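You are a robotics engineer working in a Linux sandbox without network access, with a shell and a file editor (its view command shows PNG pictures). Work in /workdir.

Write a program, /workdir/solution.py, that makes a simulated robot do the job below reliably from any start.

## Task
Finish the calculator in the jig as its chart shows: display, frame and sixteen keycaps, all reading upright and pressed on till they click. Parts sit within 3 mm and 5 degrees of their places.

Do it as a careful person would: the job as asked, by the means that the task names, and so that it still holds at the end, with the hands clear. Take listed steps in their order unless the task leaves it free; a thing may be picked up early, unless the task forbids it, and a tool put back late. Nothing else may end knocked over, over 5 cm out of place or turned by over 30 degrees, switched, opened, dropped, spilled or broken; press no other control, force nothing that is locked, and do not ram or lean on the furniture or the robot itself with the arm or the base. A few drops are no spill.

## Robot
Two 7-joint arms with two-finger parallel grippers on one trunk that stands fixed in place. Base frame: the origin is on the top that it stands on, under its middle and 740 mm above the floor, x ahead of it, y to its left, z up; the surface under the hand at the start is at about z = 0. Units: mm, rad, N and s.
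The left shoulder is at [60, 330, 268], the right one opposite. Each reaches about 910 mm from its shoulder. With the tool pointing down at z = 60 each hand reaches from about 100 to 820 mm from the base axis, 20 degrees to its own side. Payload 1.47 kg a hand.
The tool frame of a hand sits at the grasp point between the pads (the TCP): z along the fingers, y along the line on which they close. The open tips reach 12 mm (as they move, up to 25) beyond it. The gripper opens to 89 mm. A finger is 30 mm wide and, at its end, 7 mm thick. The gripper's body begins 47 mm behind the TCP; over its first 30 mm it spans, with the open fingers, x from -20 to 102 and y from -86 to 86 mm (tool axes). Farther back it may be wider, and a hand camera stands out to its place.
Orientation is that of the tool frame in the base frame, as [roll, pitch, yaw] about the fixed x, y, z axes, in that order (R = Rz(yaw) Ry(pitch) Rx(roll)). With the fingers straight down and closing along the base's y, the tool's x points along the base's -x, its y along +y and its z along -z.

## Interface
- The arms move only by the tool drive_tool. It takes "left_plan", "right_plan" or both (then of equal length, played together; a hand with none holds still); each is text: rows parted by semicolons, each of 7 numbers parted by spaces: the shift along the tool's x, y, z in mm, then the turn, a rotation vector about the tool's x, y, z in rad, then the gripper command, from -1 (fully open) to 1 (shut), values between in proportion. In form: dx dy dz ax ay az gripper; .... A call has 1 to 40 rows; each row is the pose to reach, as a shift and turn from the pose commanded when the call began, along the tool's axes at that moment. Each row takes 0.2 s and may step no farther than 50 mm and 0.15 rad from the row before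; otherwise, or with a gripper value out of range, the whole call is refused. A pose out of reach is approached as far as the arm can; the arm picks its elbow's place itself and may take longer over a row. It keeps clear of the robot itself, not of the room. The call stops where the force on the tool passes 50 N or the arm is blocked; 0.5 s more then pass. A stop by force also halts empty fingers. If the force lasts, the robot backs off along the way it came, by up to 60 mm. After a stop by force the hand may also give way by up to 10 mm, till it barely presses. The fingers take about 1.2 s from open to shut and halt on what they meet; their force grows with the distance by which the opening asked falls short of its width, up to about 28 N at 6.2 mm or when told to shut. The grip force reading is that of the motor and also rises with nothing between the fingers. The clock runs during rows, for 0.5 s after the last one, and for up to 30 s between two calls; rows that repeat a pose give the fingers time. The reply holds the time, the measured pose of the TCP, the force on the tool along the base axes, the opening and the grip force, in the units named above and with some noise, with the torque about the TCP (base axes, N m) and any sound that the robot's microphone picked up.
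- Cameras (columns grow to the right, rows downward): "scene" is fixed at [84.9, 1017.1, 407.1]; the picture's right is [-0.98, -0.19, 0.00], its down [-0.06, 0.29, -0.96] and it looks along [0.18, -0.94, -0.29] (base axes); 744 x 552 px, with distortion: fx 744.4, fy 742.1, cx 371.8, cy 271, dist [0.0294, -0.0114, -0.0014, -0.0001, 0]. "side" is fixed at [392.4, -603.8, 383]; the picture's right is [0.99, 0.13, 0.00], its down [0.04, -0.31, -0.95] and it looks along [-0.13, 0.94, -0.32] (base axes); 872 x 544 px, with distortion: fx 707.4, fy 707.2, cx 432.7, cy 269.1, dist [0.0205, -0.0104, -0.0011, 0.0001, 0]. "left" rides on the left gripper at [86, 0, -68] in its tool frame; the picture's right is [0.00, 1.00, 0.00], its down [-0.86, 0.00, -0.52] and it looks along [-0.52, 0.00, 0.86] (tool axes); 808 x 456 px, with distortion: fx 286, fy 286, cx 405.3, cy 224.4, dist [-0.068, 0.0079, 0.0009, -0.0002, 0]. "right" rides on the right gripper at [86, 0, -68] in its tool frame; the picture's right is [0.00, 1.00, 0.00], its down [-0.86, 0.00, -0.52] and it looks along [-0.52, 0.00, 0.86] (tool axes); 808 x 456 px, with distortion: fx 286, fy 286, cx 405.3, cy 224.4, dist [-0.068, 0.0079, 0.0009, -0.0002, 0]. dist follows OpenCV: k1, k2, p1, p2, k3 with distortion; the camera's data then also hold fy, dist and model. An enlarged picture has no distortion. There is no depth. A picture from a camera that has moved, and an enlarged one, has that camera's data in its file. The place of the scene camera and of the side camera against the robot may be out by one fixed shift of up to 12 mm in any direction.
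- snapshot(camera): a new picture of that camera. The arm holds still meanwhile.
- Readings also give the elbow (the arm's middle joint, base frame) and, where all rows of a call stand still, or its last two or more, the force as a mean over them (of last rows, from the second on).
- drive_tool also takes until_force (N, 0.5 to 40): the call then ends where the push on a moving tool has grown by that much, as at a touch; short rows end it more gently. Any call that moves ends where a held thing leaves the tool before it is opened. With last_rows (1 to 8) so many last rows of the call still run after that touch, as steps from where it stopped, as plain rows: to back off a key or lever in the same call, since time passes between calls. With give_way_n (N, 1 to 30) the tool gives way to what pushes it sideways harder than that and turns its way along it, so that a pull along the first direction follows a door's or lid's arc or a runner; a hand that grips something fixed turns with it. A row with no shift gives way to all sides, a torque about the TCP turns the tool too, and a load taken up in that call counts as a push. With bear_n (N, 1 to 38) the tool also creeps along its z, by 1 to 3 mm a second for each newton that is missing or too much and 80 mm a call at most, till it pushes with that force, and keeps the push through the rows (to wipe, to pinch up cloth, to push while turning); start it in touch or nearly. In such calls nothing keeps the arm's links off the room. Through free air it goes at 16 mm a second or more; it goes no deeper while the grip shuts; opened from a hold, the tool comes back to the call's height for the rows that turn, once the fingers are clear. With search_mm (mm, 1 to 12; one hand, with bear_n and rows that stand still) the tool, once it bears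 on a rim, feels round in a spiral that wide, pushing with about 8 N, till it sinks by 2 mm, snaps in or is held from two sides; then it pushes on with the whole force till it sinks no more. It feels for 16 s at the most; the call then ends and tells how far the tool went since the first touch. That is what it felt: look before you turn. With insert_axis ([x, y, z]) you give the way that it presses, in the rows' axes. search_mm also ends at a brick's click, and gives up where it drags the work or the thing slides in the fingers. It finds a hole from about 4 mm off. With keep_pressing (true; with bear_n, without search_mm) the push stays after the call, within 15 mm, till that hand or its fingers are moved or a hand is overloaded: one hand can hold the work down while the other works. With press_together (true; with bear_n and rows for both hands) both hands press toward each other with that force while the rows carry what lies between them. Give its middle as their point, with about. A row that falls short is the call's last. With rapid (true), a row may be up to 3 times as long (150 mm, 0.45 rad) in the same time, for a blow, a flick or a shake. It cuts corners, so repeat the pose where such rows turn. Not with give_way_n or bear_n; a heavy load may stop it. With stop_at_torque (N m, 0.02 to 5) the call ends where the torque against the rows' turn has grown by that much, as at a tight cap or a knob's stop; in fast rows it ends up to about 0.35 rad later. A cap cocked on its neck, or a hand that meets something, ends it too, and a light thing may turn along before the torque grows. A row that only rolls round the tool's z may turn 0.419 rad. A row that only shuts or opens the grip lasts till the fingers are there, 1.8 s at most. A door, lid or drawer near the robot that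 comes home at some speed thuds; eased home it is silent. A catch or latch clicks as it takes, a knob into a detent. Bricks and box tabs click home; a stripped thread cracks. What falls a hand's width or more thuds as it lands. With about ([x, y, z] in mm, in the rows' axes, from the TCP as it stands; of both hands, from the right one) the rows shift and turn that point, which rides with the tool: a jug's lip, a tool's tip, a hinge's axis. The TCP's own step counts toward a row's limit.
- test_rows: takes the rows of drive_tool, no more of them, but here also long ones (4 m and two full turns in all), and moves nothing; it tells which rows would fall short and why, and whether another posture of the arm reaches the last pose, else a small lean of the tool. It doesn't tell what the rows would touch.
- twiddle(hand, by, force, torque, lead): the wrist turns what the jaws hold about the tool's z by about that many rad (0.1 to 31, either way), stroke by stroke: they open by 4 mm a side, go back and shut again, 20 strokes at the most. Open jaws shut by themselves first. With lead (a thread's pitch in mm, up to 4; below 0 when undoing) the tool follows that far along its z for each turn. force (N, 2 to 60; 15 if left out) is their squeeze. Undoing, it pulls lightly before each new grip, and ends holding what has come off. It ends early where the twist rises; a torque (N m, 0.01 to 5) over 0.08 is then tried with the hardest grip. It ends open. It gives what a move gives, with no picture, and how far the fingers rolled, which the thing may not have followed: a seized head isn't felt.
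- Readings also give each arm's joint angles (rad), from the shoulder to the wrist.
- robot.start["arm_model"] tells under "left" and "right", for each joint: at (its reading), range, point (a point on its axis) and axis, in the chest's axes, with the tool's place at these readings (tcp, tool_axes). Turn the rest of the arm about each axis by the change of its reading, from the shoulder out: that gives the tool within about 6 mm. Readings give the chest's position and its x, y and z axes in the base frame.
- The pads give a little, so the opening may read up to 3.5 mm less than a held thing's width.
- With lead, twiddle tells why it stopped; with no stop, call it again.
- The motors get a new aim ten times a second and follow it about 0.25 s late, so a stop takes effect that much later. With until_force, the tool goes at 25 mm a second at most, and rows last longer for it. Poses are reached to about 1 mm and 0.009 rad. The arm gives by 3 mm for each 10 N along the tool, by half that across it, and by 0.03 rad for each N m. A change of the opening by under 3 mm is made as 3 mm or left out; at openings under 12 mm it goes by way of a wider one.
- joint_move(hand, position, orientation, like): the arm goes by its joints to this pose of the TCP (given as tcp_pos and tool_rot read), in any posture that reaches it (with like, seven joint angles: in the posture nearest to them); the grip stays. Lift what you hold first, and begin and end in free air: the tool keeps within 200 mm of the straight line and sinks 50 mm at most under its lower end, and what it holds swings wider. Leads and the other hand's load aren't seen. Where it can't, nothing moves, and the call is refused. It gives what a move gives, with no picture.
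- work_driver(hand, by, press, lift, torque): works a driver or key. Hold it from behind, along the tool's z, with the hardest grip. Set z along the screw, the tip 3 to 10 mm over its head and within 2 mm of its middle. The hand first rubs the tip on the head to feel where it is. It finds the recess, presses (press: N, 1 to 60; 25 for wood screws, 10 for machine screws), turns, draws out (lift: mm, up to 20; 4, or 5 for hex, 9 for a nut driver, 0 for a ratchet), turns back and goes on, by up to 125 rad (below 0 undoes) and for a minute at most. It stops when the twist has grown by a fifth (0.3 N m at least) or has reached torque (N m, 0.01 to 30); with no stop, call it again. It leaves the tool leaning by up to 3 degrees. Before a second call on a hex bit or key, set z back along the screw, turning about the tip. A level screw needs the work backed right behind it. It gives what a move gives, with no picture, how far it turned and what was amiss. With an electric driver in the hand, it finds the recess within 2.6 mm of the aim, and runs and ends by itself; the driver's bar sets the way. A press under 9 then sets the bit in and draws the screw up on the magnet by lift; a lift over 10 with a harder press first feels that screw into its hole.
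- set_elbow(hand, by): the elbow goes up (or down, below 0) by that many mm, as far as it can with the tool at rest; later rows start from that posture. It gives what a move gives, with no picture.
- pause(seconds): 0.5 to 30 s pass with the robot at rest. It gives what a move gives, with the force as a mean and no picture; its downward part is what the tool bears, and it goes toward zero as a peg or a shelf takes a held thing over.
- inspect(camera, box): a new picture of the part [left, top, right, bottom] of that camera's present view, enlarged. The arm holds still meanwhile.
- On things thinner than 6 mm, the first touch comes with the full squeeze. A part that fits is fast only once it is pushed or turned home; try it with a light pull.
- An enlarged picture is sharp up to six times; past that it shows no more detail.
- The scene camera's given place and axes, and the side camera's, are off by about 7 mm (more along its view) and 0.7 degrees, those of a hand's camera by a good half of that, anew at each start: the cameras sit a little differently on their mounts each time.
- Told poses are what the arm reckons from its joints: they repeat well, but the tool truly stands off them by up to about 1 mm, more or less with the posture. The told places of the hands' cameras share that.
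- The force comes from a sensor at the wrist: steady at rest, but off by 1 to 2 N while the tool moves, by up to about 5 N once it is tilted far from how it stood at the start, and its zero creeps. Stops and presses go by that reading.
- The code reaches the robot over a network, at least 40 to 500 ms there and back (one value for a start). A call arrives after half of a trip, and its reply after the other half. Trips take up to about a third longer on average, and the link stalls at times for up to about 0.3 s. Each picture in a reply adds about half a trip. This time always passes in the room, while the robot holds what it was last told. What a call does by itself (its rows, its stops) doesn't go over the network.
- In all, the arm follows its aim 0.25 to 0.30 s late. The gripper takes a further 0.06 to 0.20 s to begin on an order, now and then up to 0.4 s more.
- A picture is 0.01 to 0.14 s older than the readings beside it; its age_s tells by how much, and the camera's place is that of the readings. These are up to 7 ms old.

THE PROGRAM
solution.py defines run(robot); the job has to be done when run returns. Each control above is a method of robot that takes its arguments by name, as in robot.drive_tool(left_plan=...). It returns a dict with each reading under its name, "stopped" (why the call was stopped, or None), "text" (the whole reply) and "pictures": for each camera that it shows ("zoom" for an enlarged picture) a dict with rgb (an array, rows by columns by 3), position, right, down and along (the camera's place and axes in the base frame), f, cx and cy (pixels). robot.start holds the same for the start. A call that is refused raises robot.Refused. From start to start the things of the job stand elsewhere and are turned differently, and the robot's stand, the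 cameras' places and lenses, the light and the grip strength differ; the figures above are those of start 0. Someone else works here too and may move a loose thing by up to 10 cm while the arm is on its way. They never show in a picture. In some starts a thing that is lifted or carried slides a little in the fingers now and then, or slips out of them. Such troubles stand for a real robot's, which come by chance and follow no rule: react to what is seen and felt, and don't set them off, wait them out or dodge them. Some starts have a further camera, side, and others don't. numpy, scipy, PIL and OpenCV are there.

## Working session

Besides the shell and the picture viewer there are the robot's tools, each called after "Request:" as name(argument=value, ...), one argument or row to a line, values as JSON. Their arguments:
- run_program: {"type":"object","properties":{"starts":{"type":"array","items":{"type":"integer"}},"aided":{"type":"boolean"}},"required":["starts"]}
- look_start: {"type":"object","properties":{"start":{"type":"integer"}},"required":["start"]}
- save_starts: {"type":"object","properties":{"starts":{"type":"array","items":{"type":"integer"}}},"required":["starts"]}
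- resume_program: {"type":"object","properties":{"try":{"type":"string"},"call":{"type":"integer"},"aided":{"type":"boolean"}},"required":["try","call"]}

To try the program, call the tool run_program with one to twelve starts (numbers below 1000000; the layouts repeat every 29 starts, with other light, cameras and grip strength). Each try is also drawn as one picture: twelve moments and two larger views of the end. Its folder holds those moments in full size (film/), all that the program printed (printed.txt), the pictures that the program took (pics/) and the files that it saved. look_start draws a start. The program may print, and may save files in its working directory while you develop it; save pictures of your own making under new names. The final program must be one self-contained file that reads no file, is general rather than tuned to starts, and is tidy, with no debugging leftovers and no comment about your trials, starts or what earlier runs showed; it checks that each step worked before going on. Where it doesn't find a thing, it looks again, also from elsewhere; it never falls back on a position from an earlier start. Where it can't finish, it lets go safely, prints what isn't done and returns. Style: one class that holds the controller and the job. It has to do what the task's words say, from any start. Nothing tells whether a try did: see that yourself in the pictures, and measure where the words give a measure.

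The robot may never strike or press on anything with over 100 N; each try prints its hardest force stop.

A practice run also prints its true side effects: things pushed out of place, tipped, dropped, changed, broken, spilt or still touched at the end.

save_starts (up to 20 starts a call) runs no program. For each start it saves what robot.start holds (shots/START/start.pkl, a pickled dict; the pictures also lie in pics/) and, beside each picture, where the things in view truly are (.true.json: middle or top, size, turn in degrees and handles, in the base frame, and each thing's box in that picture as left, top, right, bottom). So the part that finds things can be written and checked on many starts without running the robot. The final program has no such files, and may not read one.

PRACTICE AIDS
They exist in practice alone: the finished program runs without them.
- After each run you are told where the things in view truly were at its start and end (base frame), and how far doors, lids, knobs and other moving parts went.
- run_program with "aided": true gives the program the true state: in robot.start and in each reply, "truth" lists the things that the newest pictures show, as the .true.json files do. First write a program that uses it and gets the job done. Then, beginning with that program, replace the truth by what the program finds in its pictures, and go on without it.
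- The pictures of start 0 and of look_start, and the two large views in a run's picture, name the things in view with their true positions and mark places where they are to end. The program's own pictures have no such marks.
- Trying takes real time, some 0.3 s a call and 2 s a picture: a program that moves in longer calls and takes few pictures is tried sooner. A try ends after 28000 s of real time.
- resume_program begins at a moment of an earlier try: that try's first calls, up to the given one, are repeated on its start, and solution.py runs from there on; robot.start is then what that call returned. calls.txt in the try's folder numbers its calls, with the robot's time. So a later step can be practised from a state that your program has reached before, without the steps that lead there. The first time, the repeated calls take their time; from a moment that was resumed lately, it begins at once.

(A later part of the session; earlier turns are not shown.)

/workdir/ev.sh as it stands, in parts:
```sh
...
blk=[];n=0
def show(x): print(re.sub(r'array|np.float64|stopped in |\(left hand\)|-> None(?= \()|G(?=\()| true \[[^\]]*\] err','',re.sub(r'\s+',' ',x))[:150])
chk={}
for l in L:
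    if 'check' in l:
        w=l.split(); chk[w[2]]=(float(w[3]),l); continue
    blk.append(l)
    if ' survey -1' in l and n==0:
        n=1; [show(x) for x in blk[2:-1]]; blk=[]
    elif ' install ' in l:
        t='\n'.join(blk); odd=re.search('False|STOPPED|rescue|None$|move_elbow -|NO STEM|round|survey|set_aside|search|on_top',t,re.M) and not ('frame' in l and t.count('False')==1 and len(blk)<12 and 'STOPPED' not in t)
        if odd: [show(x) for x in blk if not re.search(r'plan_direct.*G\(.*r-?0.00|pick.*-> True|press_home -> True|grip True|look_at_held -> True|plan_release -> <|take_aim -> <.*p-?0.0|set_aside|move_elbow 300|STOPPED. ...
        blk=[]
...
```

```bash
cd /workdir; grep -v -E '\.\.(drive|test)' runs/025_start76/log.txt | awk '/install 3 -> True/{p=1} p' | head -42 | sed 's/array//g; s/np.float64//g' | cut -c1-190; echo ======; grep -v -E '\.\.(drive|test)' runs/025_start83/log.txt | awk '/install C -> True/{p=1} p' | head -50 | sed 's/array//g; s/np.float64//g' | cut -c1-190
```

```text
  513  721 install 3 -> True 
  513  722 plan_direct - -> G(- w19.0 [-5.91 -0.   20.99] r-0.20/0.0) 
  526      grip True G(- w19.0 [-6.72 -0.09 21.02] r-0.20/0.0) 0.879 true [-4.2  0.2 26.2] err [-1.3 -0.3  1.2] tilt 0
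  528  734 pick G(- w19.0 [-6.72 -0.09 21.02] r-0.20/0.0) True -> True 
  535  741 look_at_held -> True G(- w19.0 [-6.34 -0.12 22.14] r-0.19/0.0) 0.937 true [-4.2  0.2 27.7] err [-0.9 -0.3  0.9] tilt 0
  535  741 take_aim -> <[304.7 228.6  58.5] h-0.00 p-0.19> [[0.1, 0.7]]
  539  744 bear_down 12 0.5 -> None (([304.9, 228.6,  63.8]), 13)
  541  749 look_at_held -> True G(- w19.0 [-6.5  -0.13 22.33] r-0.19/0.0) 0.931 true [-3.8 -0.1 27.3] err [-1.4 -0.1  1.4] tilt 0
  541  749 take_aim -> <[297.1 229.4  58.7] h-0.00 p-0.19> [[-7.7, 1.4]]
  544  752 move_elbow -40 -> None -1.13
  546  754 bear_down 12 17.5 -> None (([298.4, 228.9,  70.5]), 13)
  548  755 move_elbow -40 -> None -1.26
  550  760 look_at_held -> True G(- w19.0 [-6.27 -0.13 22.  ] r-0.19/0.0) 0.922 true [-3.4 -0.5 27.1] err [-1.6  0.3  1.2] tilt 0
  550  760 take_aim -> <[296.5 229.3  58.4] h-0.00 p-0.19> [[-8.0, 1.3]]
  554  763 bear_down 12 0.1 -> None (([296.9, 229.1,  63.2]), 13)
  556  767 look_at_held -> True G(- w19.0 [-6.34 -0.13 22.07] r-0.19/0.0) 0.922 true [-3.4  0.3 27.8] err [-1.7 -0.4  0.6] tilt 0
  556  767 take_aim -> <[304.5 228.2  58.4] h-0.00 p-0.19> [[-0.1, 0.2]]
  559  770 bear_down 12 0.3 -> None (([304.9, 228.4,  63.4]), 13)
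  565      STOPPED <[305.9 227.1  63.5] h0.01 p-0.20> stopped in row 3 (left hand): it sank and bears again, or is held from two sides; the commanded pose is now th
  565  776 bear_down 12 0.3 -> None (([305.9, 227.1,  63.5]), 13)
  568  781 look_at_held -> True G(- w19.0 [-6.37 -0.13 22.09] r-0.19/0.0) 0.923 true [-3.5  0.4 27.6] err [-1.7 -0.5  0.9] tilt 0
  568  781 take_aim -> <[304.9 228.5  58.5] h-0.00 p-0.19> [[0.3, 0.6]]
  571  785 bear_down 12 0.5 -> None (([305.4, 228.4,  63.4]), 13)
  578      STOPPED <[304.7 227.3  63.3] h0.00 p-0.18> stopped in row 3 (left hand): it sank and bears again, or is held from two sides; the commanded pose is now th
  578  791 bear_down 12 0.5 -> None (([304.7, 227.3,  63.3]), 13)
  578  793 press_home -> False 
  578  794 plan_release -> <[305. 130.  15.] h0.01 p-0.00> 
  585      STOPPED <[315.2 129.4  32.7] h0.02 p-0.19> stopped in row 6 (left hand): the force on the tool changed by as much as was asked; the commanded pose now li
  587  799 set_aside -> None 
  587  800 plan_direct - -> G(- w19.0 [-0.  -0.  17.5] r-0.00/-0.0) 
  596      grip True G(- w19.0 [-0.61 -0.13 16.83] r0.00/0.1) 0.950 true [ 0.  -0.9 22.8] err [-0.7  0.7  0.5] tilt 0
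  598  809 pick G(- w19.0 [-0.61 -0.13 16.83] r0.00/0.1) True -> True 
  600  813 look_at_held -> True G(- w19.0 [-0.42 -0.14 16.67] r-0.00/0.1) 0.972 true [-0.5 -0.5 23.7] err [ 0.1  0.4 -0.5] tilt 0
  600  813 take_aim -> <[293.5 232.4  54.7] h-1.57 p-0.00> [[-0.5, 4.8]]
  602  816 move_elbow -40 -> None -1.3
  604  818 move_elbow -60 -> None -1.33
  606  820 move_elbow 200 -> None -0.72
  607  821 press_home -> False 
  607  822 plan_release -> <[290. 130.  15.] h-0.55 p-0.00> 
  610      STOPPED <[290.  128.   58.6] h-2.10 p-0.02> stopped in row 7 (left hand): the force on the tool passed its limit at 54 N (the readings are from after the 
  613  827 set_aside -> None 
  613  828 plan_direct - -> G(- w19.0 [-0.  -0.  17.5] r-0.00/-0.0) 
======
  521  627 install C -> True 
  523  628 move_elbow 300 -> None -0.39
  523  640 plan_direct 0 -> G(0 w19.0 [-5.91  0.   20.99] r-0.20/0.0) 
  536      grip True G(0 w19.0 [-5.47  0.41 20.5 ] r-0.20/0.0) 0.930 true [-3.3 -0.2 26.2] err [-0.8  0.7  0.7] tilt 0
  538  649 pick G(0 w19.0 [-5.47  0.41 20.5 ] r-0.20/0.0) True -> True 
  546  658 look_at_held -> True G(0 w19.0 [-5.58  0.41 20.67] r-0.20/0.0) 0.917 true [-2.8 -0.1 26.1] err [-1.4  0.6  0.9] tilt 0
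  546  658 take_aim -> <[264.1 393.3  57.1] h1.57 p-0.21> [[-0.3, -0.1]]
  550  661 bear_down 12 0.9 -> None (([264.3, 393.9,  63.7]), 15)
  553  666 look_at_held -> True G(0 w19.0 [-5.43  0.41 20.51] r-0.21/0.0) 0.913 true [-3.3  0.3 26.8] err [-0.8  0.1  0. ] tilt 0
  553  666 take_aim -> <[264.9 392.   57. ] h1.57 p-0.21> [[0.5, -1.2]]
  557  670 bear_down 12 7.3 -> None (([265.1, 392.7,  68.1]), 15)
  559  674 look_at_held -> True G(0 w19.0 [-5.54  0.4  20.61] r-0.21/0.0) 0.919 true [-2.6  0.3 27.1] err [-1.6  0.1 -0.1] tilt 0
  559  674 take_aim -> <[264.8 392.1  57. ] h1.57 p-0.21> [[0.4, -1.2]]
  563  677 bear_down 12 5.9 -> None (([264.7, 393. ,  68. ]), 15)
  566  681 look_at_held -> True G(0 w19.0 [-5.67  0.4  20.77] r-0.20/0.0) 0.919 true [-3.7  0.6 26.7] err [-0.7 -0.2  0.4] tilt 0
  566  681 take_aim -> <[265.2 392.2  57.2] h1.57 p-0.20> [[0.8, -1.3]]
  570  685 bear_down 12 5.1 -> None (([265.9, 393.1,  67.9]), 15)
  585      STOPPED <[263.9 394.9  65.3] h1.55 p-0.18> stopped in row 3 (left hand): it sank and bears again, or is held from two sides; the commanded pose is now th
  585  701 bear_down 12 5.1 -> None (([263.9, 394.9,  65.3]), 15)
  588  707 look_at_held -> True G(0 w19.0 [-5.52  0.4  20.59] r-0.21/0.0) 0.919 true [-2.7 -0.  26.6] err [-1.5  0.4  0.3] tilt 0
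  588  707 take_aim -> None NO STEM
  588  707 press_home -> False 
  588  709 plan_release -> <[260.  514.7  15. ] h0.58 p0.00> 
  594  716 move_elbow -40 -> None -1.45
  596  718 move_elbow -60 -> None -1.46
  599  721 move_elbow 200 -> None -1.26
  600      STOPPED <[252.8 531.2  62.9] h2.15 p-0.20> stopped in row 1 (left hand): the force on the tool passed its limit at 56 N (the readings are from after the 
  604  725 set_aside -> None 
  604  725 plan_direct 0 -> G(0 w19.0 [ 0.   0.  17.5] r0.00/0.0) 
  606  729 pick G(0 w19.0 [ 0.   0.  17.5] r0.00/0.0) True -> False 
           box 0 0.81 [313.7 533.3  35. ]
  623  752 all_round 0 [260. 515.  13.] -> (([313.7, 533.3,  35. ]), 'tilt 3') true [266.0, 517.0, 40.0] tilt 37
  632  755 move_elbow 300 -> None -0.37
  632  761 plan_rescue 0 -> G(0 w19.0 [ 0.15  0.   17.5 ] r0.02/-0.0) 
  644      STOPPED <[314.1 533.8  66.5] h0.50 p-0.02> stopped in row 3 (left hand): the force on the tool changed by as much as was asked; the commanded pose now li
  649  768 pick G(0 w19.0 [ 0.15  0.   17.5 ] r0.02/-0.0) False -> False 
           box 0 0.81 [353.  522.5  32.7]
  667  789 all_round 0 [314. 533.  42.] -> (([353. , 522.5,  32.7]), 'tilt 3') true [267.0, 517.0, 40.0] tilt 38
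  667  796 plan_rescue 0 -> G(0 w19.1 [ 0.18 -0.04 17.5 ] r0.03/-0.0) 
  687      STOPPED <[353.9 523.   63.9] h0.47 p-0.03> stopped in row 3 (left hand): the force on the tool changed by as much as was asked; the commanded pose now li
  692  806 pick G(0 w19.1 [ 0.18 -0.04 17.5 ] r0.03/-0.0) False -> False 
           box 0 0.83 [315.3 534.6  34.6]
  710  825 all_round 0 [353. 523.  39.] -> (([315.3, 534.6,  34.6]), 'tilt 3') true [268.0, 518.0, 40.0] tilt 39
  710  833 plan_rescue 0 -> G(0 w19.0 [ 0.  -0.  17.5] r0.00/0.0) 
  733      STOPPED <[316.7 536.2  65.9] h-1.09 p0.01> stopped in row 3 (left hand): the force on the tool changed by as much as was asked; the commanded pose now li
  738  841 pick G(0 w19.0 [ 0.  -0.  17.5] r0.00/0.0) False -> False 
           box 0 0.81 [277.1 548.4  28.5]
  753  861 all_round 0 [316. 535.  41.] -> (([277.1, 548.4,  28.5]), 'tilt 1') true [269.0, 520.0, 31.0] tilt 42
  753  870 plan_rescue 0 -> G(0 w19.1 [-0.07 -0.04 17.5 ] r-0.01/-0.0) 
  779      STOPPED <[277.3 549.6  59.4] h-1.09 p0.01> stopped in row 3 (left hand): the force on the tool changed by as much as was asked; the commanded pose now li
```

```bash
cd /workdir && f(){ sed 's/ q \[.*elb [0-9.]*//; s/, .insert_axis.: \[[^]]*\]//; s/array//g' | grep "drive" | cut -c1-120; }; awk '$1>=535 && $1<=613' runs/025_start76/log.txt | f | head -60; echo; awk '$1>=546 && $1<=600' runs/025_start83/log.txt | f
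```

```text
  535      ..drive 7  <[305.5 228.1  85.3] h-0.01 p-0.20> F [-0.6, 0.0, 0.1] w 18.9 
  537      ..drive 2  <[304.7 228.7  67.8] h0.00 p-0.20> F [-0.5, -0.3, 0.5] w 18.9 
  538      ..drive 3 {'bear_n': 12} <[304.9 228.5  63.8] h0.01 p-0.19> F [-5.2, 1.6, 12.8] w 18.9 
  539      ..drive 1  <[304.9 228.6  63.8] h0.00 p-0.19> F [-0.6, -1.7, 3.2] w 18.9 
  540      ..drive 3  <[304.1 229.2  71.9] h0.00 p-0.20> F [0.4, 1.4, -2.9] w 18.9 
  541      ..drive 2  <[304.9 227.1  88.1] h0.00 p-0.19> F [-0.6, -0.2, 0.1] w 18.9 
  542      ..drive 3  <[298.4 229.6  70.9] h-0.01 p-0.19> F [-0.8, 1.9, 8.7] w 18.9 
  545      ..drive 1  <[298.6 228.6  70.3] h0.00 p-0.19> F [-1.9, 0.4, 17.5] w 18.9 
  546      ..drive 3 {'bear_n': 12} <[298.4 228.9  70.5] h0.00 p-0.19> F [0.2, -0.9, 11.5] w 18.9 
  547      ..drive 3  <[295.3 230.1  75.5] h0.00 p-0.20> F [-0.3, -0.4, 0.1] w 18.9 
  549      ..drive 2  <[298.3 229.2  80.5] h0.00 p-0.19> F [-0.4, 0.1, 0.1] w 18.9 
  550      ..drive 2  <[304.5 227.7  87. ] h0.00 p-0.19> F [-0.3, -0.1, 0.1] w 18.9 
  552      ..drive 3  <[296.2 229.5  67.1] h-0.01 p-0.19> F [-0.4, -0.2, 0.1] w 18.9 
  553      ..drive 3 {'bear_n': 12} <[297.1 228.6  62.7] h-0.00 p-0.20> F [-2.9, 1.2, 15.7] w 18.9 
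  554      ..drive 1  <[296.9 229.1  63.2] h-0.00 p-0.19> F [0.2, -0.3, 1.7] w 18.9 
  555      ..drive 3  <[296.3 229.4  73.2] h-0.00 p-0.19> F [-0.3, -0.2, 0.1] w 18.9 
  556      ..drive 2  <[304.8 228.1  86.6] h-0.00 p-0.20> F [-0.4, -0.4, 0.2] w 18.9 
  557      ..drive 2  <[304.8 227.8  67.2] h-0.00 p-0.19> F [-0.5, -0.1, 0.3] w 18.9 
  558      ..drive 3 {'bear_n': 12} <[305.2 228.   63.4] h-0.00 p-0.19> F [-4.3, 1.6, 14.4] w 18.9 
  559      ..drive 1  <[304.9 228.4  63.4] h-0.00 p-0.19> F [0.4, -1.2, 1.1] w 18.9 
  565      ..drive 3 {'bear_n': 12, 'search_mm': 3} <[305.9 227.1  63.5] h0.01 p-0.20> F [-0.4, 0.9, 0.6] w 19.1 ['the l
  566      ..drive 3  <[305.7 227.8  71.5] h0.01 p-0.20> F [0.6, 2.2, -3.9] w 18.9 
  568      ..drive 2  <[304.6 227.6  88.4] h-0.00 p-0.19> F [-0.6, -0.1, 0.3] w 18.9 
  569      ..drive 3  <[305.4 228.2  67.4] h0.00 p-0.20> F [-0.4, -0.2, 0.5] w 18.9 
  570      ..drive 3 {'bear_n': 12} <[305.8 227.9  63.3] h0.00 p-0.20> F [-4.4, 2.7, 13.8] w 18.9 
  571      ..drive 1  <[305.4 228.4  63.4] h0.00 p-0.20> F [0.4, -0.9, 0.6] w 18.9 
  578      ..drive 3 {'bear_n': 12, 'search_mm': 4} <[304.7 227.3  63.3] h0.00 p-0.18> F [1.2, -0.7, 0.2] w 18.9 ['the l
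  578      ..drive 2  <[304.4 228.1  71.6] h0.00 p-0.18> F [1.9, 2.0, -4.2] w 18.9 
  582      ..drive 10  <[320.5 129.3  61.8] h0.01 p-0.19> F [-0.3, 0.1, 0.3] w 18.9 
  583      ..drive 1  <[315.1 130.5  41.7] h0.02 p-0.19> F [-0.7, -0.3, 0.3] w 18.9 
  585      ..drive 6 {'until_force': 3} <[315.2 129.4  32.7] h0.02 p-0.19> F [-0.4, 0.1, 0.7] w 18.9 ["stopped in row 6 
  586      ..drive 2  <[315.2 129.4  32.6] h0.02 p-0.19> F [-0.4, 0.0, 0.3] w 29.9 
  587      ..drive 3  <[321.3 130.   63. ] h0.02 p-0.19> F [-0.7, 0.0, 0.4] w 29.9 
  592      ..drive 17  <[305.3 129.9  64.8] h-1.56 p0.01> F [-0.3, -0.2, 0.0] w 29.9 
  593      ..drive 1  <[306.6 130.5  45.6] h-1.56 p-0.01> F [-0.2, 0.5, 0.2] w 29.9 
  594      ..drive 4 {'until_force': 6} <[306.2 129.4  29.6] h-1.56 p-0.00> F [-0.2, 0.1, 0.0] w 29.9 
  596      ..drive 4  <[306.1 129.1  29.8] h-1.56 p0.00> F [-0.6, -0.2, 0.6] w 18.9 
  598      ..drive 3  <[305.8 129.1  51.9] h-1.56 p0.00> F [-0.5, -0.3, 0.0] w 18.9 
  600      ..drive 6  <[293.5 227.5  82.7] h-1.57 p0.00> F [-0.2, -0.3, -0.2] w 18.9 
  601      ..drive 2  <[295.1 231.9  68.3] h-1.56 p0.01> F [0.7, -1.8, 1.9] w 18.9 
  603      ..drive 1  <[295.2 231.9  67.5] h-1.57 p-0.00> F [-0.7, 1.8, 19.5] w 18.9 
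  605      ..drive 1  <[295.4 232.1  67.4] h-1.57 p0.00> F [0.2, -0.4, 29.1] w 18.9 
  607      ..drive 1  <[296.5 231.2  67.6] h-1.57 p0.01> F [-1.9, -1.7, 37.0] w 18.9 
  610      ..drive 7  <[290.  128.   58.6] h-2.10 p-0.02> F [-1.1, 0.1, 1.6] w 18.9 ['stops so far: 1, the hardest at 54
  612      ..drive 2  <[290.3 127.9  58.8] h-2.10 p-0.02> F [-0.6, -0.1, 0.0] w 29.9 ['stops so far: 1, the hardest at 5
  613      ..drive 3  <[290.2 128.4  87. ] h-2.10 p-0.02> F [-0.4, 0.2, 0.1] w 29.9 ['stops so far: 1, the hardest at 54

  546      ..drive 7  <[264.4 393.   85. ] h1.57 p-0.20> F [-0.1, 0.4, 0.4] w 18.8 
  548      ..drive 2  <[263.5 393.7  66.6] h1.57 p-0.21> F [-0.2, 0.3, 0.9] w 18.8 
  549      ..drive 3 {'bear_n': 12} <[264.5 393.8  63.7] h1.57 p-0.20> F [-1.0, -0.2, 11.0] w 18.8 
  550      ..drive 1  <[264.3 393.9  63.7] h1.57 p-0.20> F [2.0, 1.0, 3.1] w 18.8 
  551      ..drive 3  <[263.9 392.4  71.2] h1.57 p-0.21> F [5.3, -0.5, -5.8] w 18.8 
  553      ..drive 2  <[264.7 394.7  87.6] h1.58 p-0.20> F [-0.5, 0.3, 0.3] w 18.8 
  554      ..drive 3  <[264.7 392.2  68. ] h1.57 p-0.21> F [-1.0, -0.6, 7.3] w 18.8 
  556      ..drive 3 {'bear_n': 12} <[265.2 392.5  67.9] h1.57 p-0.21> F [-0.7, -0.4, 12.6] w 18.8 
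  557      ..drive 1  <[265.1 392.7  68.1] h1.57 p-0.21> F [0.3, 0.0, 6.8] w 18.8 
  558      ..drive 2  <[264.4 391.7  75.7] h1.57 p-0.21> F [-0.1, 0.4, 0.4] w 18.8 
  559      ..drive 2  <[264.8 393.1  85. ] h1.57 p-0.21> F [0.0, 0.5, 0.3] w 18.8 
  561      ..drive 2  <[264.4 392.8  68.1] h1.57 p-0.21> F [-1.6, 1.1, 5.9] w 18.8 
  562      ..drive 3 {'bear_n': 12} <[264.8 392.9  68. ] h1.57 p-0.21> F [0.0, 0.0, 9.7] w 18.8 
  563      ..drive 1  <[264.7 393.   68. ] h1.57 p-0.21> F [0.3, 0.6, 7.1] w 18.8 
  565      ..drive 3  <[264.3 392.4  76. ] h1.57 p-0.21> F [-0.6, 0.4, 0.3] w 18.8 
  566      ..drive 2  <[264.5 393.   84.4] h1.57 p-0.20> F [-0.3, 0.5, 0.4] w 18.8 
  568      ..drive 2  <[265.3 391.9  68. ] h1.57 p-0.21> F [-1.3, -0.1, 5.1] w 18.8 
  569      ..drive 3 {'bear_n': 12} <[266.  392.8  67.8] h1.57 p-0.21> F [-0.7, -0.9, 10.1] w 18.8 
  570      ..drive 1  <[265.9 393.1  67.9] h1.57 p-0.21> F [0.0, 0.3, 7.0] w 18.8 
  585      ..drive 3 {'bear_n': 12, 'search_mm': 3} <[263.9 394.9  65.3] h1.55 p-0.18> F [-0.1, 0.3, 1.3] w 19.2 ['the l
  586      ..drive 2  <[263.7 394.9  74.1] h1.55 p-0.18> F [0.2, 0.3, -2.2] w 19.2 
  588      ..drive 2  <[264.1 393.1  85.5] h1.57 p-0.21> F [-0.1, 0.2, -2.6] w 19.2 
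  592      ..drive 11  <[252.  530.2  63.3] h2.15 p-0.20> F [-2.1, 1.4, 12.0] w 19.2 
  593      ..drive 1  <[252.7 530.6  63. ] h2.15 p-0.21> F [-3.5, 3.7, 22.8] w 19.2 
  595      ..drive 1  <[252.7 530.1  62.9] h2.14 p-0.20> F [-2.1, 7.3, 34.0] w 19.2 
  598      ..drive 1  <[252.7 529.4  62.6] h2.15 p-0.20> F [1.8, 11.5, 42.5] w 19.2 
  600      ..drive 1  <[252.8 531.2  62.9] h2.15 p-0.20> F [-2.1, -0.6, 6.9] w 19.2 ['stops so far: 1, the hardest at 56
```

```bash
cd /workdir && cat runs/018_*/log.txt runs/021_*/log.txt runs/025_*/log.txt | grep "look_at_held -> True" | grep -v "display\|frame" | python3 -c "
import sys,re,numpy as np
R=np.array([[float(x) for x in re.search(r'\[(.*?)\] r([-\d.]+)',l).group(1).split()]+[float(re.search(r'\] r([-\d.]+)',l).group(1))] for l in sys.stdin])
print(len(R)); a=np.abs(R[:,0]); print(np.histogram(a,[0,.5,1,1.5,2,2.5,3,4,5,7,10,20])[0]); print(R[a>2].round(1).tolist())
"; for s in 65 64 66 81 82 86 71 80 84 59; do echo "$s: $(grep -c 'left the tool;' runs/025_start$s/log.txt) drops/2, rescues $(grep -c plan_rescue runs/025_start$s/log.txt), pops $(grep -c 'heard: pop' runs/025_start$s/log.txt), top $(grep -c press_on_top runs/025_start$s/log.txt); $(tail -1 runs/025_start$s/log.txt | cut -c1-100)"; done
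```

```text
400
[184 110  36  21   9   5   1   4  28   2   0]
[[-2.4, -0.2, 19.8, -0.2], [-6.2, 0.3, 18.0, 0.0], [-7.2, 0.0, 20.4, -0.2], [-5.2, 0.1, 17.4, -0.0], [-7.5, 0.1, 21.2, -0.2], [-5.2, 0.2, 16.9, 0.0], [4.4, 0.2, 17.5, 0.0], [-5.6, 0.2, 17.1, -0.0], [-5.7, 0.3, 17.2, 0.0], [-5.7, 0.3, 17.2, 0.0], [-5.7, 0.3, 17.2, 0.0], [-5.6, 0.2, 17.2, 0.0], [5.8, -0.5, 20.8, 0.0], [4.7, 0.1, 18.6, -0.2], [-5.4, 0.1, 16.5, -0.0], [-2.2, -0.1, 20.7, -0.2], [3.4, -0.1, 18.4, -0.2], [-6.3, -0.1, 22.1, -0.2], [-6.5, -0.1, 22.3, -0.2], [-6.3, -0.1, 22.0, -0.2], [-6.3, -0.1, 22.1, -0.2], [-6.4, -0.1, 22.1, -0.2], [-2.6, -0.2, 20.3, -0.2], [-2.7, -0.2, 20.4, -0.2], [-2.6, -0.2, 20.3, -0.2], [-2.6, -0.2, 20.3, -0.2], [-2.6, -0.2, 20.4, -0.2], [-2.1, -0.2, 21.0, -0.2], [-2.1, -0.2, 21.0, -0.2], [-2.1, -0.2, 21.0, -0.2], [-2.2, -0.2, 21.1, -0.2], [-2.1, -0.2, 21.0, -0.2], [-2.0, -0.2, 20.9, -0.2], [-5.4, 0.2, 20.7, -0.2], [-2.2, 0.1, 20.4, -0.2], [4.6, 0.2, 17.0, -0.0], [-5.6, 0.4, 20.7, -0.2], [-5.4, 0.4, 20.5, -0.2], [-5.5, 0.4, 20.6, -0.2], [-5.7, 0.4, 20.8, -0.2], [-5.5, 0.4, 20.6, -0.2], [-6.5, 0.1, 21.0, -0.2], [-6.0, 0.1, 18.2, 0.0], [-5.9, 0.1, 18.0, 0.0], [-5.9, 0.1, 18.0, 0.0], [-6.1, 0.1, 18.2, 0.0], [4.0, 0.2, 17.0, -0.0], [-5.7, 0.2, 17.0, -0.0], [-5.8, 0.2, 17.0, -0.0]]
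65: 2 drops/2, rescues 2, pops 0, top 1; The calculator is finished.
64: 8 drops/2, rescues 5, pops 1, top 1; The calculator is finished.
66: 2 drops/2, rescues 1, pops 0, top 0; The calculator is finished.
81: 2 drops/2, rescues 5, pops 1, top 0; The calculator is finished.
82: 0 drops/2, rescues 3, pops 0, top 0; The calculator is finished.
86: 8 drops/2, rescues 6, pops 0, top 0; The calculator is finished.
71: 0 drops/2, rescues 3, pops 0, top 0; The calculator is finished.
80: 2 drops/2, rescues 1, pops 1, top 1; The calculator is finished.
84: 0 drops/2, rescues 2, pops 0, top 0; The calculator is finished.
59: 0 drops/2, rescues 0, pops 0, top 0; The calculator is finished.
```

```bash
cd /workdir && python3 - <<'E'
import re,glob,collections
for f in sorted(glob.glob('runs/018_*/log.txt')+glob.glob('runs/021_*/log.txt')+glob.glob('runs/025_*/log.txt')):
    blk=[]
    for l in open(f):
        if '..' in l[:16]: continue
        if 'plan_direct' in l: blk=[]
        blk.append(l)
        if 'press_home ->' in l:
            t=''.join(blk); n=t.count('take_aim'); m=re.search(r'plan_direct (\S+) -> G\(\S+ w[\d.]+ \[\s*([-\d.]+).*? r([-\d.]+)',t)
            if not m: continue
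            pitched=abs(float(m.group(3)))>0.1
            if (n>1 and m.group(1) not in('display','frame')) or pitched:
                H=re.findall(r'look_at_held -> (\w+) G\(\S+ w[\d.]+ \[\s*([-\d.]+)\s+([-\d.]+)\s+([-\d.]+)\s*\] r([-\d.]+)',t)
                A=re.findall(r'take_aim -> <\[\s*([-\d.]+)\s+([-\d.]+)\s+([-\d.]+)\s*\] h([-\d.]+)',t)
                print(f[5:16],m.group(1),'slide',m.group(2),'p',m.group(3),'aims',n,l.split()[-1],H[0][1:] if H else '',A[0] if A else '', re.findall(r'bear_down (\d+).*?([\d.]+)\s*\]\)',t)[:4])
E
```

```text
021_start10 7 slide -0. p -0.00 aims 2 True ('0.53', '0.15', '17.23', '-0.01') ('352.', '211.9', '55.2', '-1.57') [('12', '60.8'), ('12', '62.5')]
021_start10 6 slide -1.01 p -0.20 aims 1 True ('-0.84', '0.17', '20.93', '-0.20') ('322.3', '161.6', '58.3', '1.57') [('12', '58.5')]
021_start10 x slide -5.91 p -0.20 aims 0 False   []
021_start10 0 slide -1.01 p -0.20 aims 1 True ('-0.95', '0.17', '20.41', '-0.20') ('264.6', '178.2', '57.8', '-1.56') [('12', '57.5')]
021_start10 = slide -1.01 p -0.20 aims 1 True ('-0.1', '0.16', '19.72', '-0.20') ('264.4', '159.4', '57.3', '1.57') [('12', '57.8')]
021_start19 display slide -1.01 p -0.20 aims 1 True ('-1.88', '-0.45', '19.78', '-0.20') ('407.6', '164.7', '51.', '-1.57') [('12', '52.3'), ('28', '51.')]
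021_start19 8 slide -1.01 p -0.20 aims 1 True ('-1.85', '-0.21', '20.46', '-0.20') ('352.6', '179.', '57.7', '-1.56') [('12', '57.8')]
021_start19 3 slide -1.01 p -0.20 aims 1 True ('-1.89', '-0.16', '19.79', '-0.19') ('299.7', '157.1', '57.', '0.02') [('12', '57.2')]
021_start19 C slide -1.01 p -0.20 aims 1 True ('0.62', '-0.21', '19.39', '-0.21') ('268.6', '213.3', '57.1', '-0.00') [('12', '59.1'), ('28', '57.6')]
021_start20 5 slide -5.91 p -0.20 aims 1 True ('-7.16', '0.04', '20.36', '-0.20') ('262.4', '134.8', '56.5', '-3.14') [('12', '56.5')]
021_start20 2 slide 1.01 p 0.20 aims 1 True ('-0.5', '0.03', '20.17', '0.20') ('247.8', '134.9', '57.9', '3.14') [('12', '58.8'), ('28', '57.6')]
021_start20 = slide -1.01 p -0.20 aims 1 True ('-0.38', '0.03', '19.31', '-0.20') ('215.4', '102.7', '56.8', '-1.57') [('12', '57.1')]
021_start27 x slide 1.01 p 0.20 aims 1 True ('0.', '0.18', '19.44', '0.20') ('273.3', '80.7', '57.1', '-1.58') [('12', '57.6')]
021_start27 1 slide -1.01 p -0.20 aims 1 True ('-1.91', '0.13', '20.45', '-0.19') ('249.9', '161.3', '57.7', '-0.01') [('12', '58.')]
021_start27 - slide -5.91 p -0.20 aims 1 True ('-7.49', '0.12', '21.23', '-0.20') ('233.1', '77.3', '57.3', '-3.14') [('12', '58.2'), ('28', '57.2')]
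021_start27 0 slide 0. p 0.00 aims 5 False ('0.09', '0.22', '17.36', '0.00')  []
021_start7/ 7 slide -1.01 p -0.20 aims 1 True ('-0.89', '0.12', '18.86', '-0.20') ('307.4', '162.5', '56.3', '-0.00') [('12', '56.7')]
025_start59 9 slide -5. p 0.00 aims 5 False ('-5.59', '0.25', '17.14', '-0.00') ('351.8', '461.', '55.1', '1.57') [('12', '61.4'), ('12', '61.2'), ('12', '61.3'), ('12', '61.1')]
025_start59 6 slide -1.01 p -0.20 aims 1 True ('-1.8', '0.36', '19.79', '-0.20') ('329.1', '455.8', '57.', '0.00') [('12', '57.2')]
025_start59 1 slide -1.01 p -0.20 aims 1 True ('-1.67', '0.28', '19.44', '-0.20') ('294.5', '505.1', '56.7', '-1.58') [('12', '57.1')]
025_start64 2 slide -1.01 p -0.20 aims 1 True ('-1.74', '0.01', '20.28', '-0.20') ('294.8', '290.1', '57.5', '1.57') [('12', '57.5')]
025_start64 - slide -1.01 p -0.20 aims 1 True ('-0.94', '0.03', '19.32', '-0.20') ('298.9', '228.6', '56.7', '0.00') [('12', '57.2')]
025_start64 C slide -1.01 p -0.20 aims 0 False   []
025_start64 = slide -1.01 p -0.20 aims 1 True ('-1.28', '0.08', '20.53', '-0.20') ('265.6', '261.3', '57.9', '1.57') [('12', '58.')]
025_start65 7 slide -1.01 p -0.20 aims 1 True ('-1.33', '-0.5', '20.31', '-0.20') ('308.1', '161.5', '57.7', '-0.00') [('12', '58.1')]
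025_start66 C slide 3.89 p -0.20 aims 1 False ('4.68', '0.09', '18.56', '-0.20') ('215.', '160.6', '57.1', '1.57') []
025_start66 0 slide -1.01 p -0.20 aims 1 True ('-1.01', '0.11', '20.6', '-0.20') ('215.4', '128.4', '58.', '-1.56') [('12', '57.9')]
025_start71 8 slide -1.01 p -0.20 aims 1 True ('-0.94', '0.22', '19.48', '-0.20') ('351.8', '129.2', '56.9', '-1.57') [('12', '57.')]
025_start76 5 slide -1.01 p -0.20 aims 1 True ('-2.21', '-0.14', '20.69', '-0.20') ('330.', '284.4', '57.9', '0.01') [('12', '58.8'), ('28', '57.5')]
025_start76 x slide 3.89 p -0.20 aims 1 True ('3.36', '-0.14', '18.35', '-0.20') ('323.8', '228.7', '56.7', '-1.57') [('12', '58.2'), ('28', '57.2')]
025_start76 - slide -5.91 p -0.20 aims 5 False ('-6.34', '-0.12', '22.14', '-0.19') ('304.7', '228.6', '58.5', '-0.00') [('12', '63.8'), ('12', '70.5'), ('12', '63.2'), ('12', '63.4')]
025_start76 C slide 0. p 0.00 aims 5 False ('0.69', '-0.11', '17.2', '0.00')  []
025_start76 C slide -1.01 p -0.20 aims 5 False ('-2.58', '-0.18', '20.29', '-0.20')  []
025_start76 C slide -1.01 p -0.20 aims 5 False ('-2.08', '-0.19', '20.96', '-0.20')  []
025_start76 C slide -1.01 p -0.20 aims 3 False ('-2.02', '-0.18', '20.87', '-0.18')  []
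025_start76 0 slide -1.01 p -0.20 aims 0 False   []
025_start76 0 slide -1.01 p -0.20 aims 5 False ('-0.8', '-0.09', '18.8', '-0.20')  []
025_start76 0 slide -1.01 p -0.20 aims 5 False ('-1.2', '-0.06', '20.37', '-0.20')  []
025_start80 8 slide -1.01 p -0.20 aims 1 True ('-1.27', '0.22', '19.35', '-0.20') ('352.6', '127.7', '56.7', '-1.58') [('12', '57.')]
025_start80 / slide -5.91 p -0.20 aims 1 True ('-5.39', '0.21', '20.66', '-0.20') ('352.4', '67.5', '57.1', '-1.56') [('12', '57.4')]
025_start80 1 slide -1.01 p -0.20 aims 1 True ('-1.08', '0.34', '20.73', '-0.20') ('294.7', '155.6', '58.1', '-1.57') [('12', '57.7')]
025_start81 2 slide -1.01 p -0.20 aims 1 True ('-2.19', '0.1', '20.43', '-0.20') ('300.1', '183.9', '57.6', '0.00') [('12', '57.8')]
025_start81 = slide -1.01 p -0.20 aims 1 True ('-1.1', '0.03', '19.86', '-0.20') ('265.', '151.1', '57.2', '-1.57') [('12', '57.5')]
025_start82 9 slide -1.01 p -0.20 aims 1 True ('-1.83', '0.16', '20.4', '-0.20') ('351.9', '350.9', '57.6', '-1.57') [('12', '57.6')]
025_start82 1 slide -1.01 p -0.20 aims 1 True ('-1.67', '0.08', '19.67', '-0.20') ('298.9', '412.6', '56.9', '0.00') [('12', '57.2')]
025_start83 4 slide -1.01 p -0.20 aims 1 True ('-1.54', '0.43', '20.13', '-0.20') ('328.2', '411.9', '57.4', '-0.01') [('12', '57.4')]
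025_start83 5 slide -1.01 p -0.20 aims 1 True ('-1.79', '0.46', '20.72', '-0.20') ('329.', '383.7', '58.', '0.01') [('12', '59.1'), ('28', '57.9')]
025_start83 2 slide -1.01 p -0.20 aims 2 True ('-1.77', '0.48', '19.85', '-0.20') ('299.2', '383.4', '57.1', '0.00') [('12', '62.3'), ('12', '58.'), ('28', '56.8')]
025_start83 - slide -1.01 p -0.20 aims 1 True ('-0.78', '0.4', '18.97', '-0.20') ('293.3', '333.2', '56.4', '1.57') [('12', '56.9')]
025_start83 0 slide -5.91 p -0.20 aims 5 False ('-5.58', '0.41', '20.67', '-0.20') ('264.1', '393.3', '57.1', '1.57') [('12', '63.7'), ('12', '68.1'), ('12', '68.'), ('12', '67.9')]
025_start83 + slide 0. p 0.00 aims 5 False ('0.92', '0.36', '16.67', '-0.01')  []
025_start84 4 slide -1.01 p -0.20 aims 1 True ('-1.9', '0.07', '20.16', '-0.20') ('322.8', '206.6', '57.4', '-1.57') [('12', '57.2')]
025_start84 0 slide -5.91 p -0.20 aims 1 True ('-6.5', '0.08', '21.04', '-0.20') ('255.2', '183.7', '57.4', '-3.14') [('12', '58.7'), ('28', '57.5')]
025_start84 = slide -5. p 0.00 aims 4 True ('-6.05', '0.07', '18.17', '0.00') ('271.2', '156.1', '56.2', '-0.00') [('12', '63.1'), ('12', '61.4'), ('12', '61.2'), ('12', '61.4')]
025_start86 8 slide -1.01 p -0.20 aims 1 True ('-1.74', '0.19', '19.97', '-0.20') ('351.1', '489.2', '57.2', '1.58') [('12', '57.2')]
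025_start86 9 slide -1.01 p -0.20 aims 0 False   []
025_start86 x slide -5. p 0.00 aims 2 True ('-5.73', '0.15', '16.97', '-0.00') ('327.2', '428.5', '54.9', '-0.01') [('12', '62.4'), ('12', '56.7'), ('28', '55.9')]
```

```bash
cd /workdir && python3 - <<'E'
import re,glob,numpy as np
D={'key':[], 'long':[]}
for f in sorted(glob.glob('runs/025_*/log.txt')):
    if '76' in f or '83' in f: continue
    L=open(f).read().split('\n')
    for k,l in enumerate(L):
        if re.search(r' pick .* True -> True',l):
            ds=[x for x in L[k-6:k] if '..drive' in x][-4:]
            F=[float(re.search(r'F \[.*?, .*?, (.*?)\]',x).group(1)) for x in ds]
            D['long' if 'display' in l or 'frame' in l else 'key'].append(F)
for k,v in D.items():
    v=np.array(v); d=v[:,0]-v[:,3]; print(k,len(v),d.mean().round(2),d.std().round(2),np.sort(d)[-5:].round(1), v.std(0).round(2))
E
for s in 64 65 80 81; do grep -B3 -A9 "heard: pop" runs/025_start$s/log.txt | sed 's/ q \[.*elb [0-9.]*//; s/, .insert_axis.: \[[^]]*\]//; s/array//g' | grep -v "bear_down\|\.\.test" | cut -c1-130; echo; done
```

```text
key 166 0.22 0.26 [0.7 0.9 0.9 1.  1.1] [0.46 0.43 0.45 0.46]
long 22 0.4 0.27 [0.7 0.7 0.8 0.9 1. ] [0.25 0.2  0.22 0.33]
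 1008      ..drive 3 {'bear_n': 12} <[265.3 311.8  55.1] h1.56 p-0.00> F [-9.3, -1.2, 17.6] w 19.2 ['heard: snap']
 1009      ..drive 1  <[265.2 311.8  55.5] h1.56 p0.00> F [0.3, -0.1, -0.7] w 19.2 
 1010      ..drive 2  <[265.  312.6  55.3] h1.56 p0.00> F [0.1, -0.2, 0.5] w 22.0 ['heard: pop']
 1012      ..drive 3  <[265.2 312.4  85.9] h1.56 p-0.00> F [0.3, -0.1, 0.2] w 22.0 
 1014      ..drive 3  <[265.  312.5  85.7] h1.56 p0.00> F [0.2, -0.2, 0.1] w 4.0 
 1015      ..drive 2  <[265.8 312.3  70.6] h1.56 p0.00> F [-0.2, -0.4, 0.2] w 4.0 
 1017      ..drive 3 {'bear_n': 32} <[268.3 312.3  62.2] h1.56 p-0.00> F [-9.3, -2.2, 27.8] w 0.0 ['heard: snap']
 1018      ..drive 1  <[266.3 312.4  62.4] h1.56 p-0.00> F [1.4, -0.7, 3.1] w 0.0 
 1020      STOPPED <[265.4 312.1  77.7] h1.56 p0.00> stopped in row 3 (left hand): the held thing left the tool; the commanded pos
 1020      ..drive 3  <[265.4 312.1  77.7] h1.56 p0.00> F [0.2, -0.5, 0.2] w 4.0 ['stopped in row 3 (left hand): the held thing le
 1020 1145 press_on_top C <[265.7 312.4  54.9] h1.56 p-0.00> -> True 


  570      ..drive 1  <[266.   76.8  55.6] h-1.57 p-0.01> F [0.3, 0.1, 0.9] w 18.7 
  571      ..drive 3 {'bear_n': 28} <[265.8  76.7  55. ] h-1.57 p-0.01> F [-11.8, 9.4, 31.7] w 18.7 ['heard: snap']
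  572      ..drive 1  <[265.8  76.8  55.8] h-1.57 p-0.01> F [0.7, -0.1, -0.3] w 18.7 ['heard: pop']
  573      ..drive 2  <[265.4  76.6  56. ] h-1.57 p-0.01> F [0.4, -0.8, -0.4] w 21.8 
  574      ..drive 3  <[265.3  76.3  86.4] h-1.58 p-0.01> F [0.3, -0.5, -0.7] w 21.8 
  576      ..drive 3  <[265.3  76.3  86.3] h-1.58 p-0.01> F [0.3, -0.5, -0.6] w 3.9 
  577      ..drive 2  <[265.2  76.3  70.2] h-1.57 p-0.01> F [0.1, -0.6, -0.5] w 3.9 
  579      ..drive 3 {'bear_n': 32} <[268.3  75.5  62.2] h-1.58 p-0.01> F [-1.4, 5.5, 23.1] w 0.0 ['heard: snap']
  580      ..drive 1  <[267.6  75.4  62.3] h-1.57 p-0.01> F [2.7, 0.4, 5.0] w 0.0 
  581      STOPPED <[265.5  76.2  78.2] h-1.58 p-0.01> stopped in row 3 (left hand): the held thing left the tool; the commanded p

  515  655 take_aim -> <[323.9 128.8  54.8] h1.57 p-0.01> [[0.7, -0.0]]
  517      ..drive 2  <[323.6 128.7  63.4] h1.57 p-0.01> F [-0.2, 0.0, -0.4] w 18.9 
  518      ..drive 3 {'bear_n': 12} <[323.9 128.5  55.5] h1.58 p-0.01> F [-7.5, 3.3, 17.7] w 18.9 ['heard: snap']
  519      ..drive 1  <[324.3 128.4  56.5] h1.58 p-0.01> F [-0.7, -0.2, 5.3] w 18.9 ['heard: pop']
  521      ..drive 3 {'bear_n': 28} <[324.  128.2  55.3] h1.57 p-0.01> F [-11.8, 5.9, 29.1] w 18.9 ['heard: snap']
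  522      ..drive 1  <[324.  128.2  55.4] h1.57 p-0.01> F [-3.3, 0.4, 7.1] w 18.9 
  524      ..drive 2  <[323.9 128.3  55.6] h1.58 p-0.01> F [-0.4, 0.1, -0.1] w 22.0 
  525      ..drive 3  <[323.6 129.1  83.2] h1.58 p-0.01> F [-0.3, 0.0, -0.5] w 22.0 
  525  663 press_home -> True 
  525  663 install x -> True 
  525  664 plan_direct 1 -> G(1 w19.0 [ 0.   0.  17.5] r0.00/0.0) 
```

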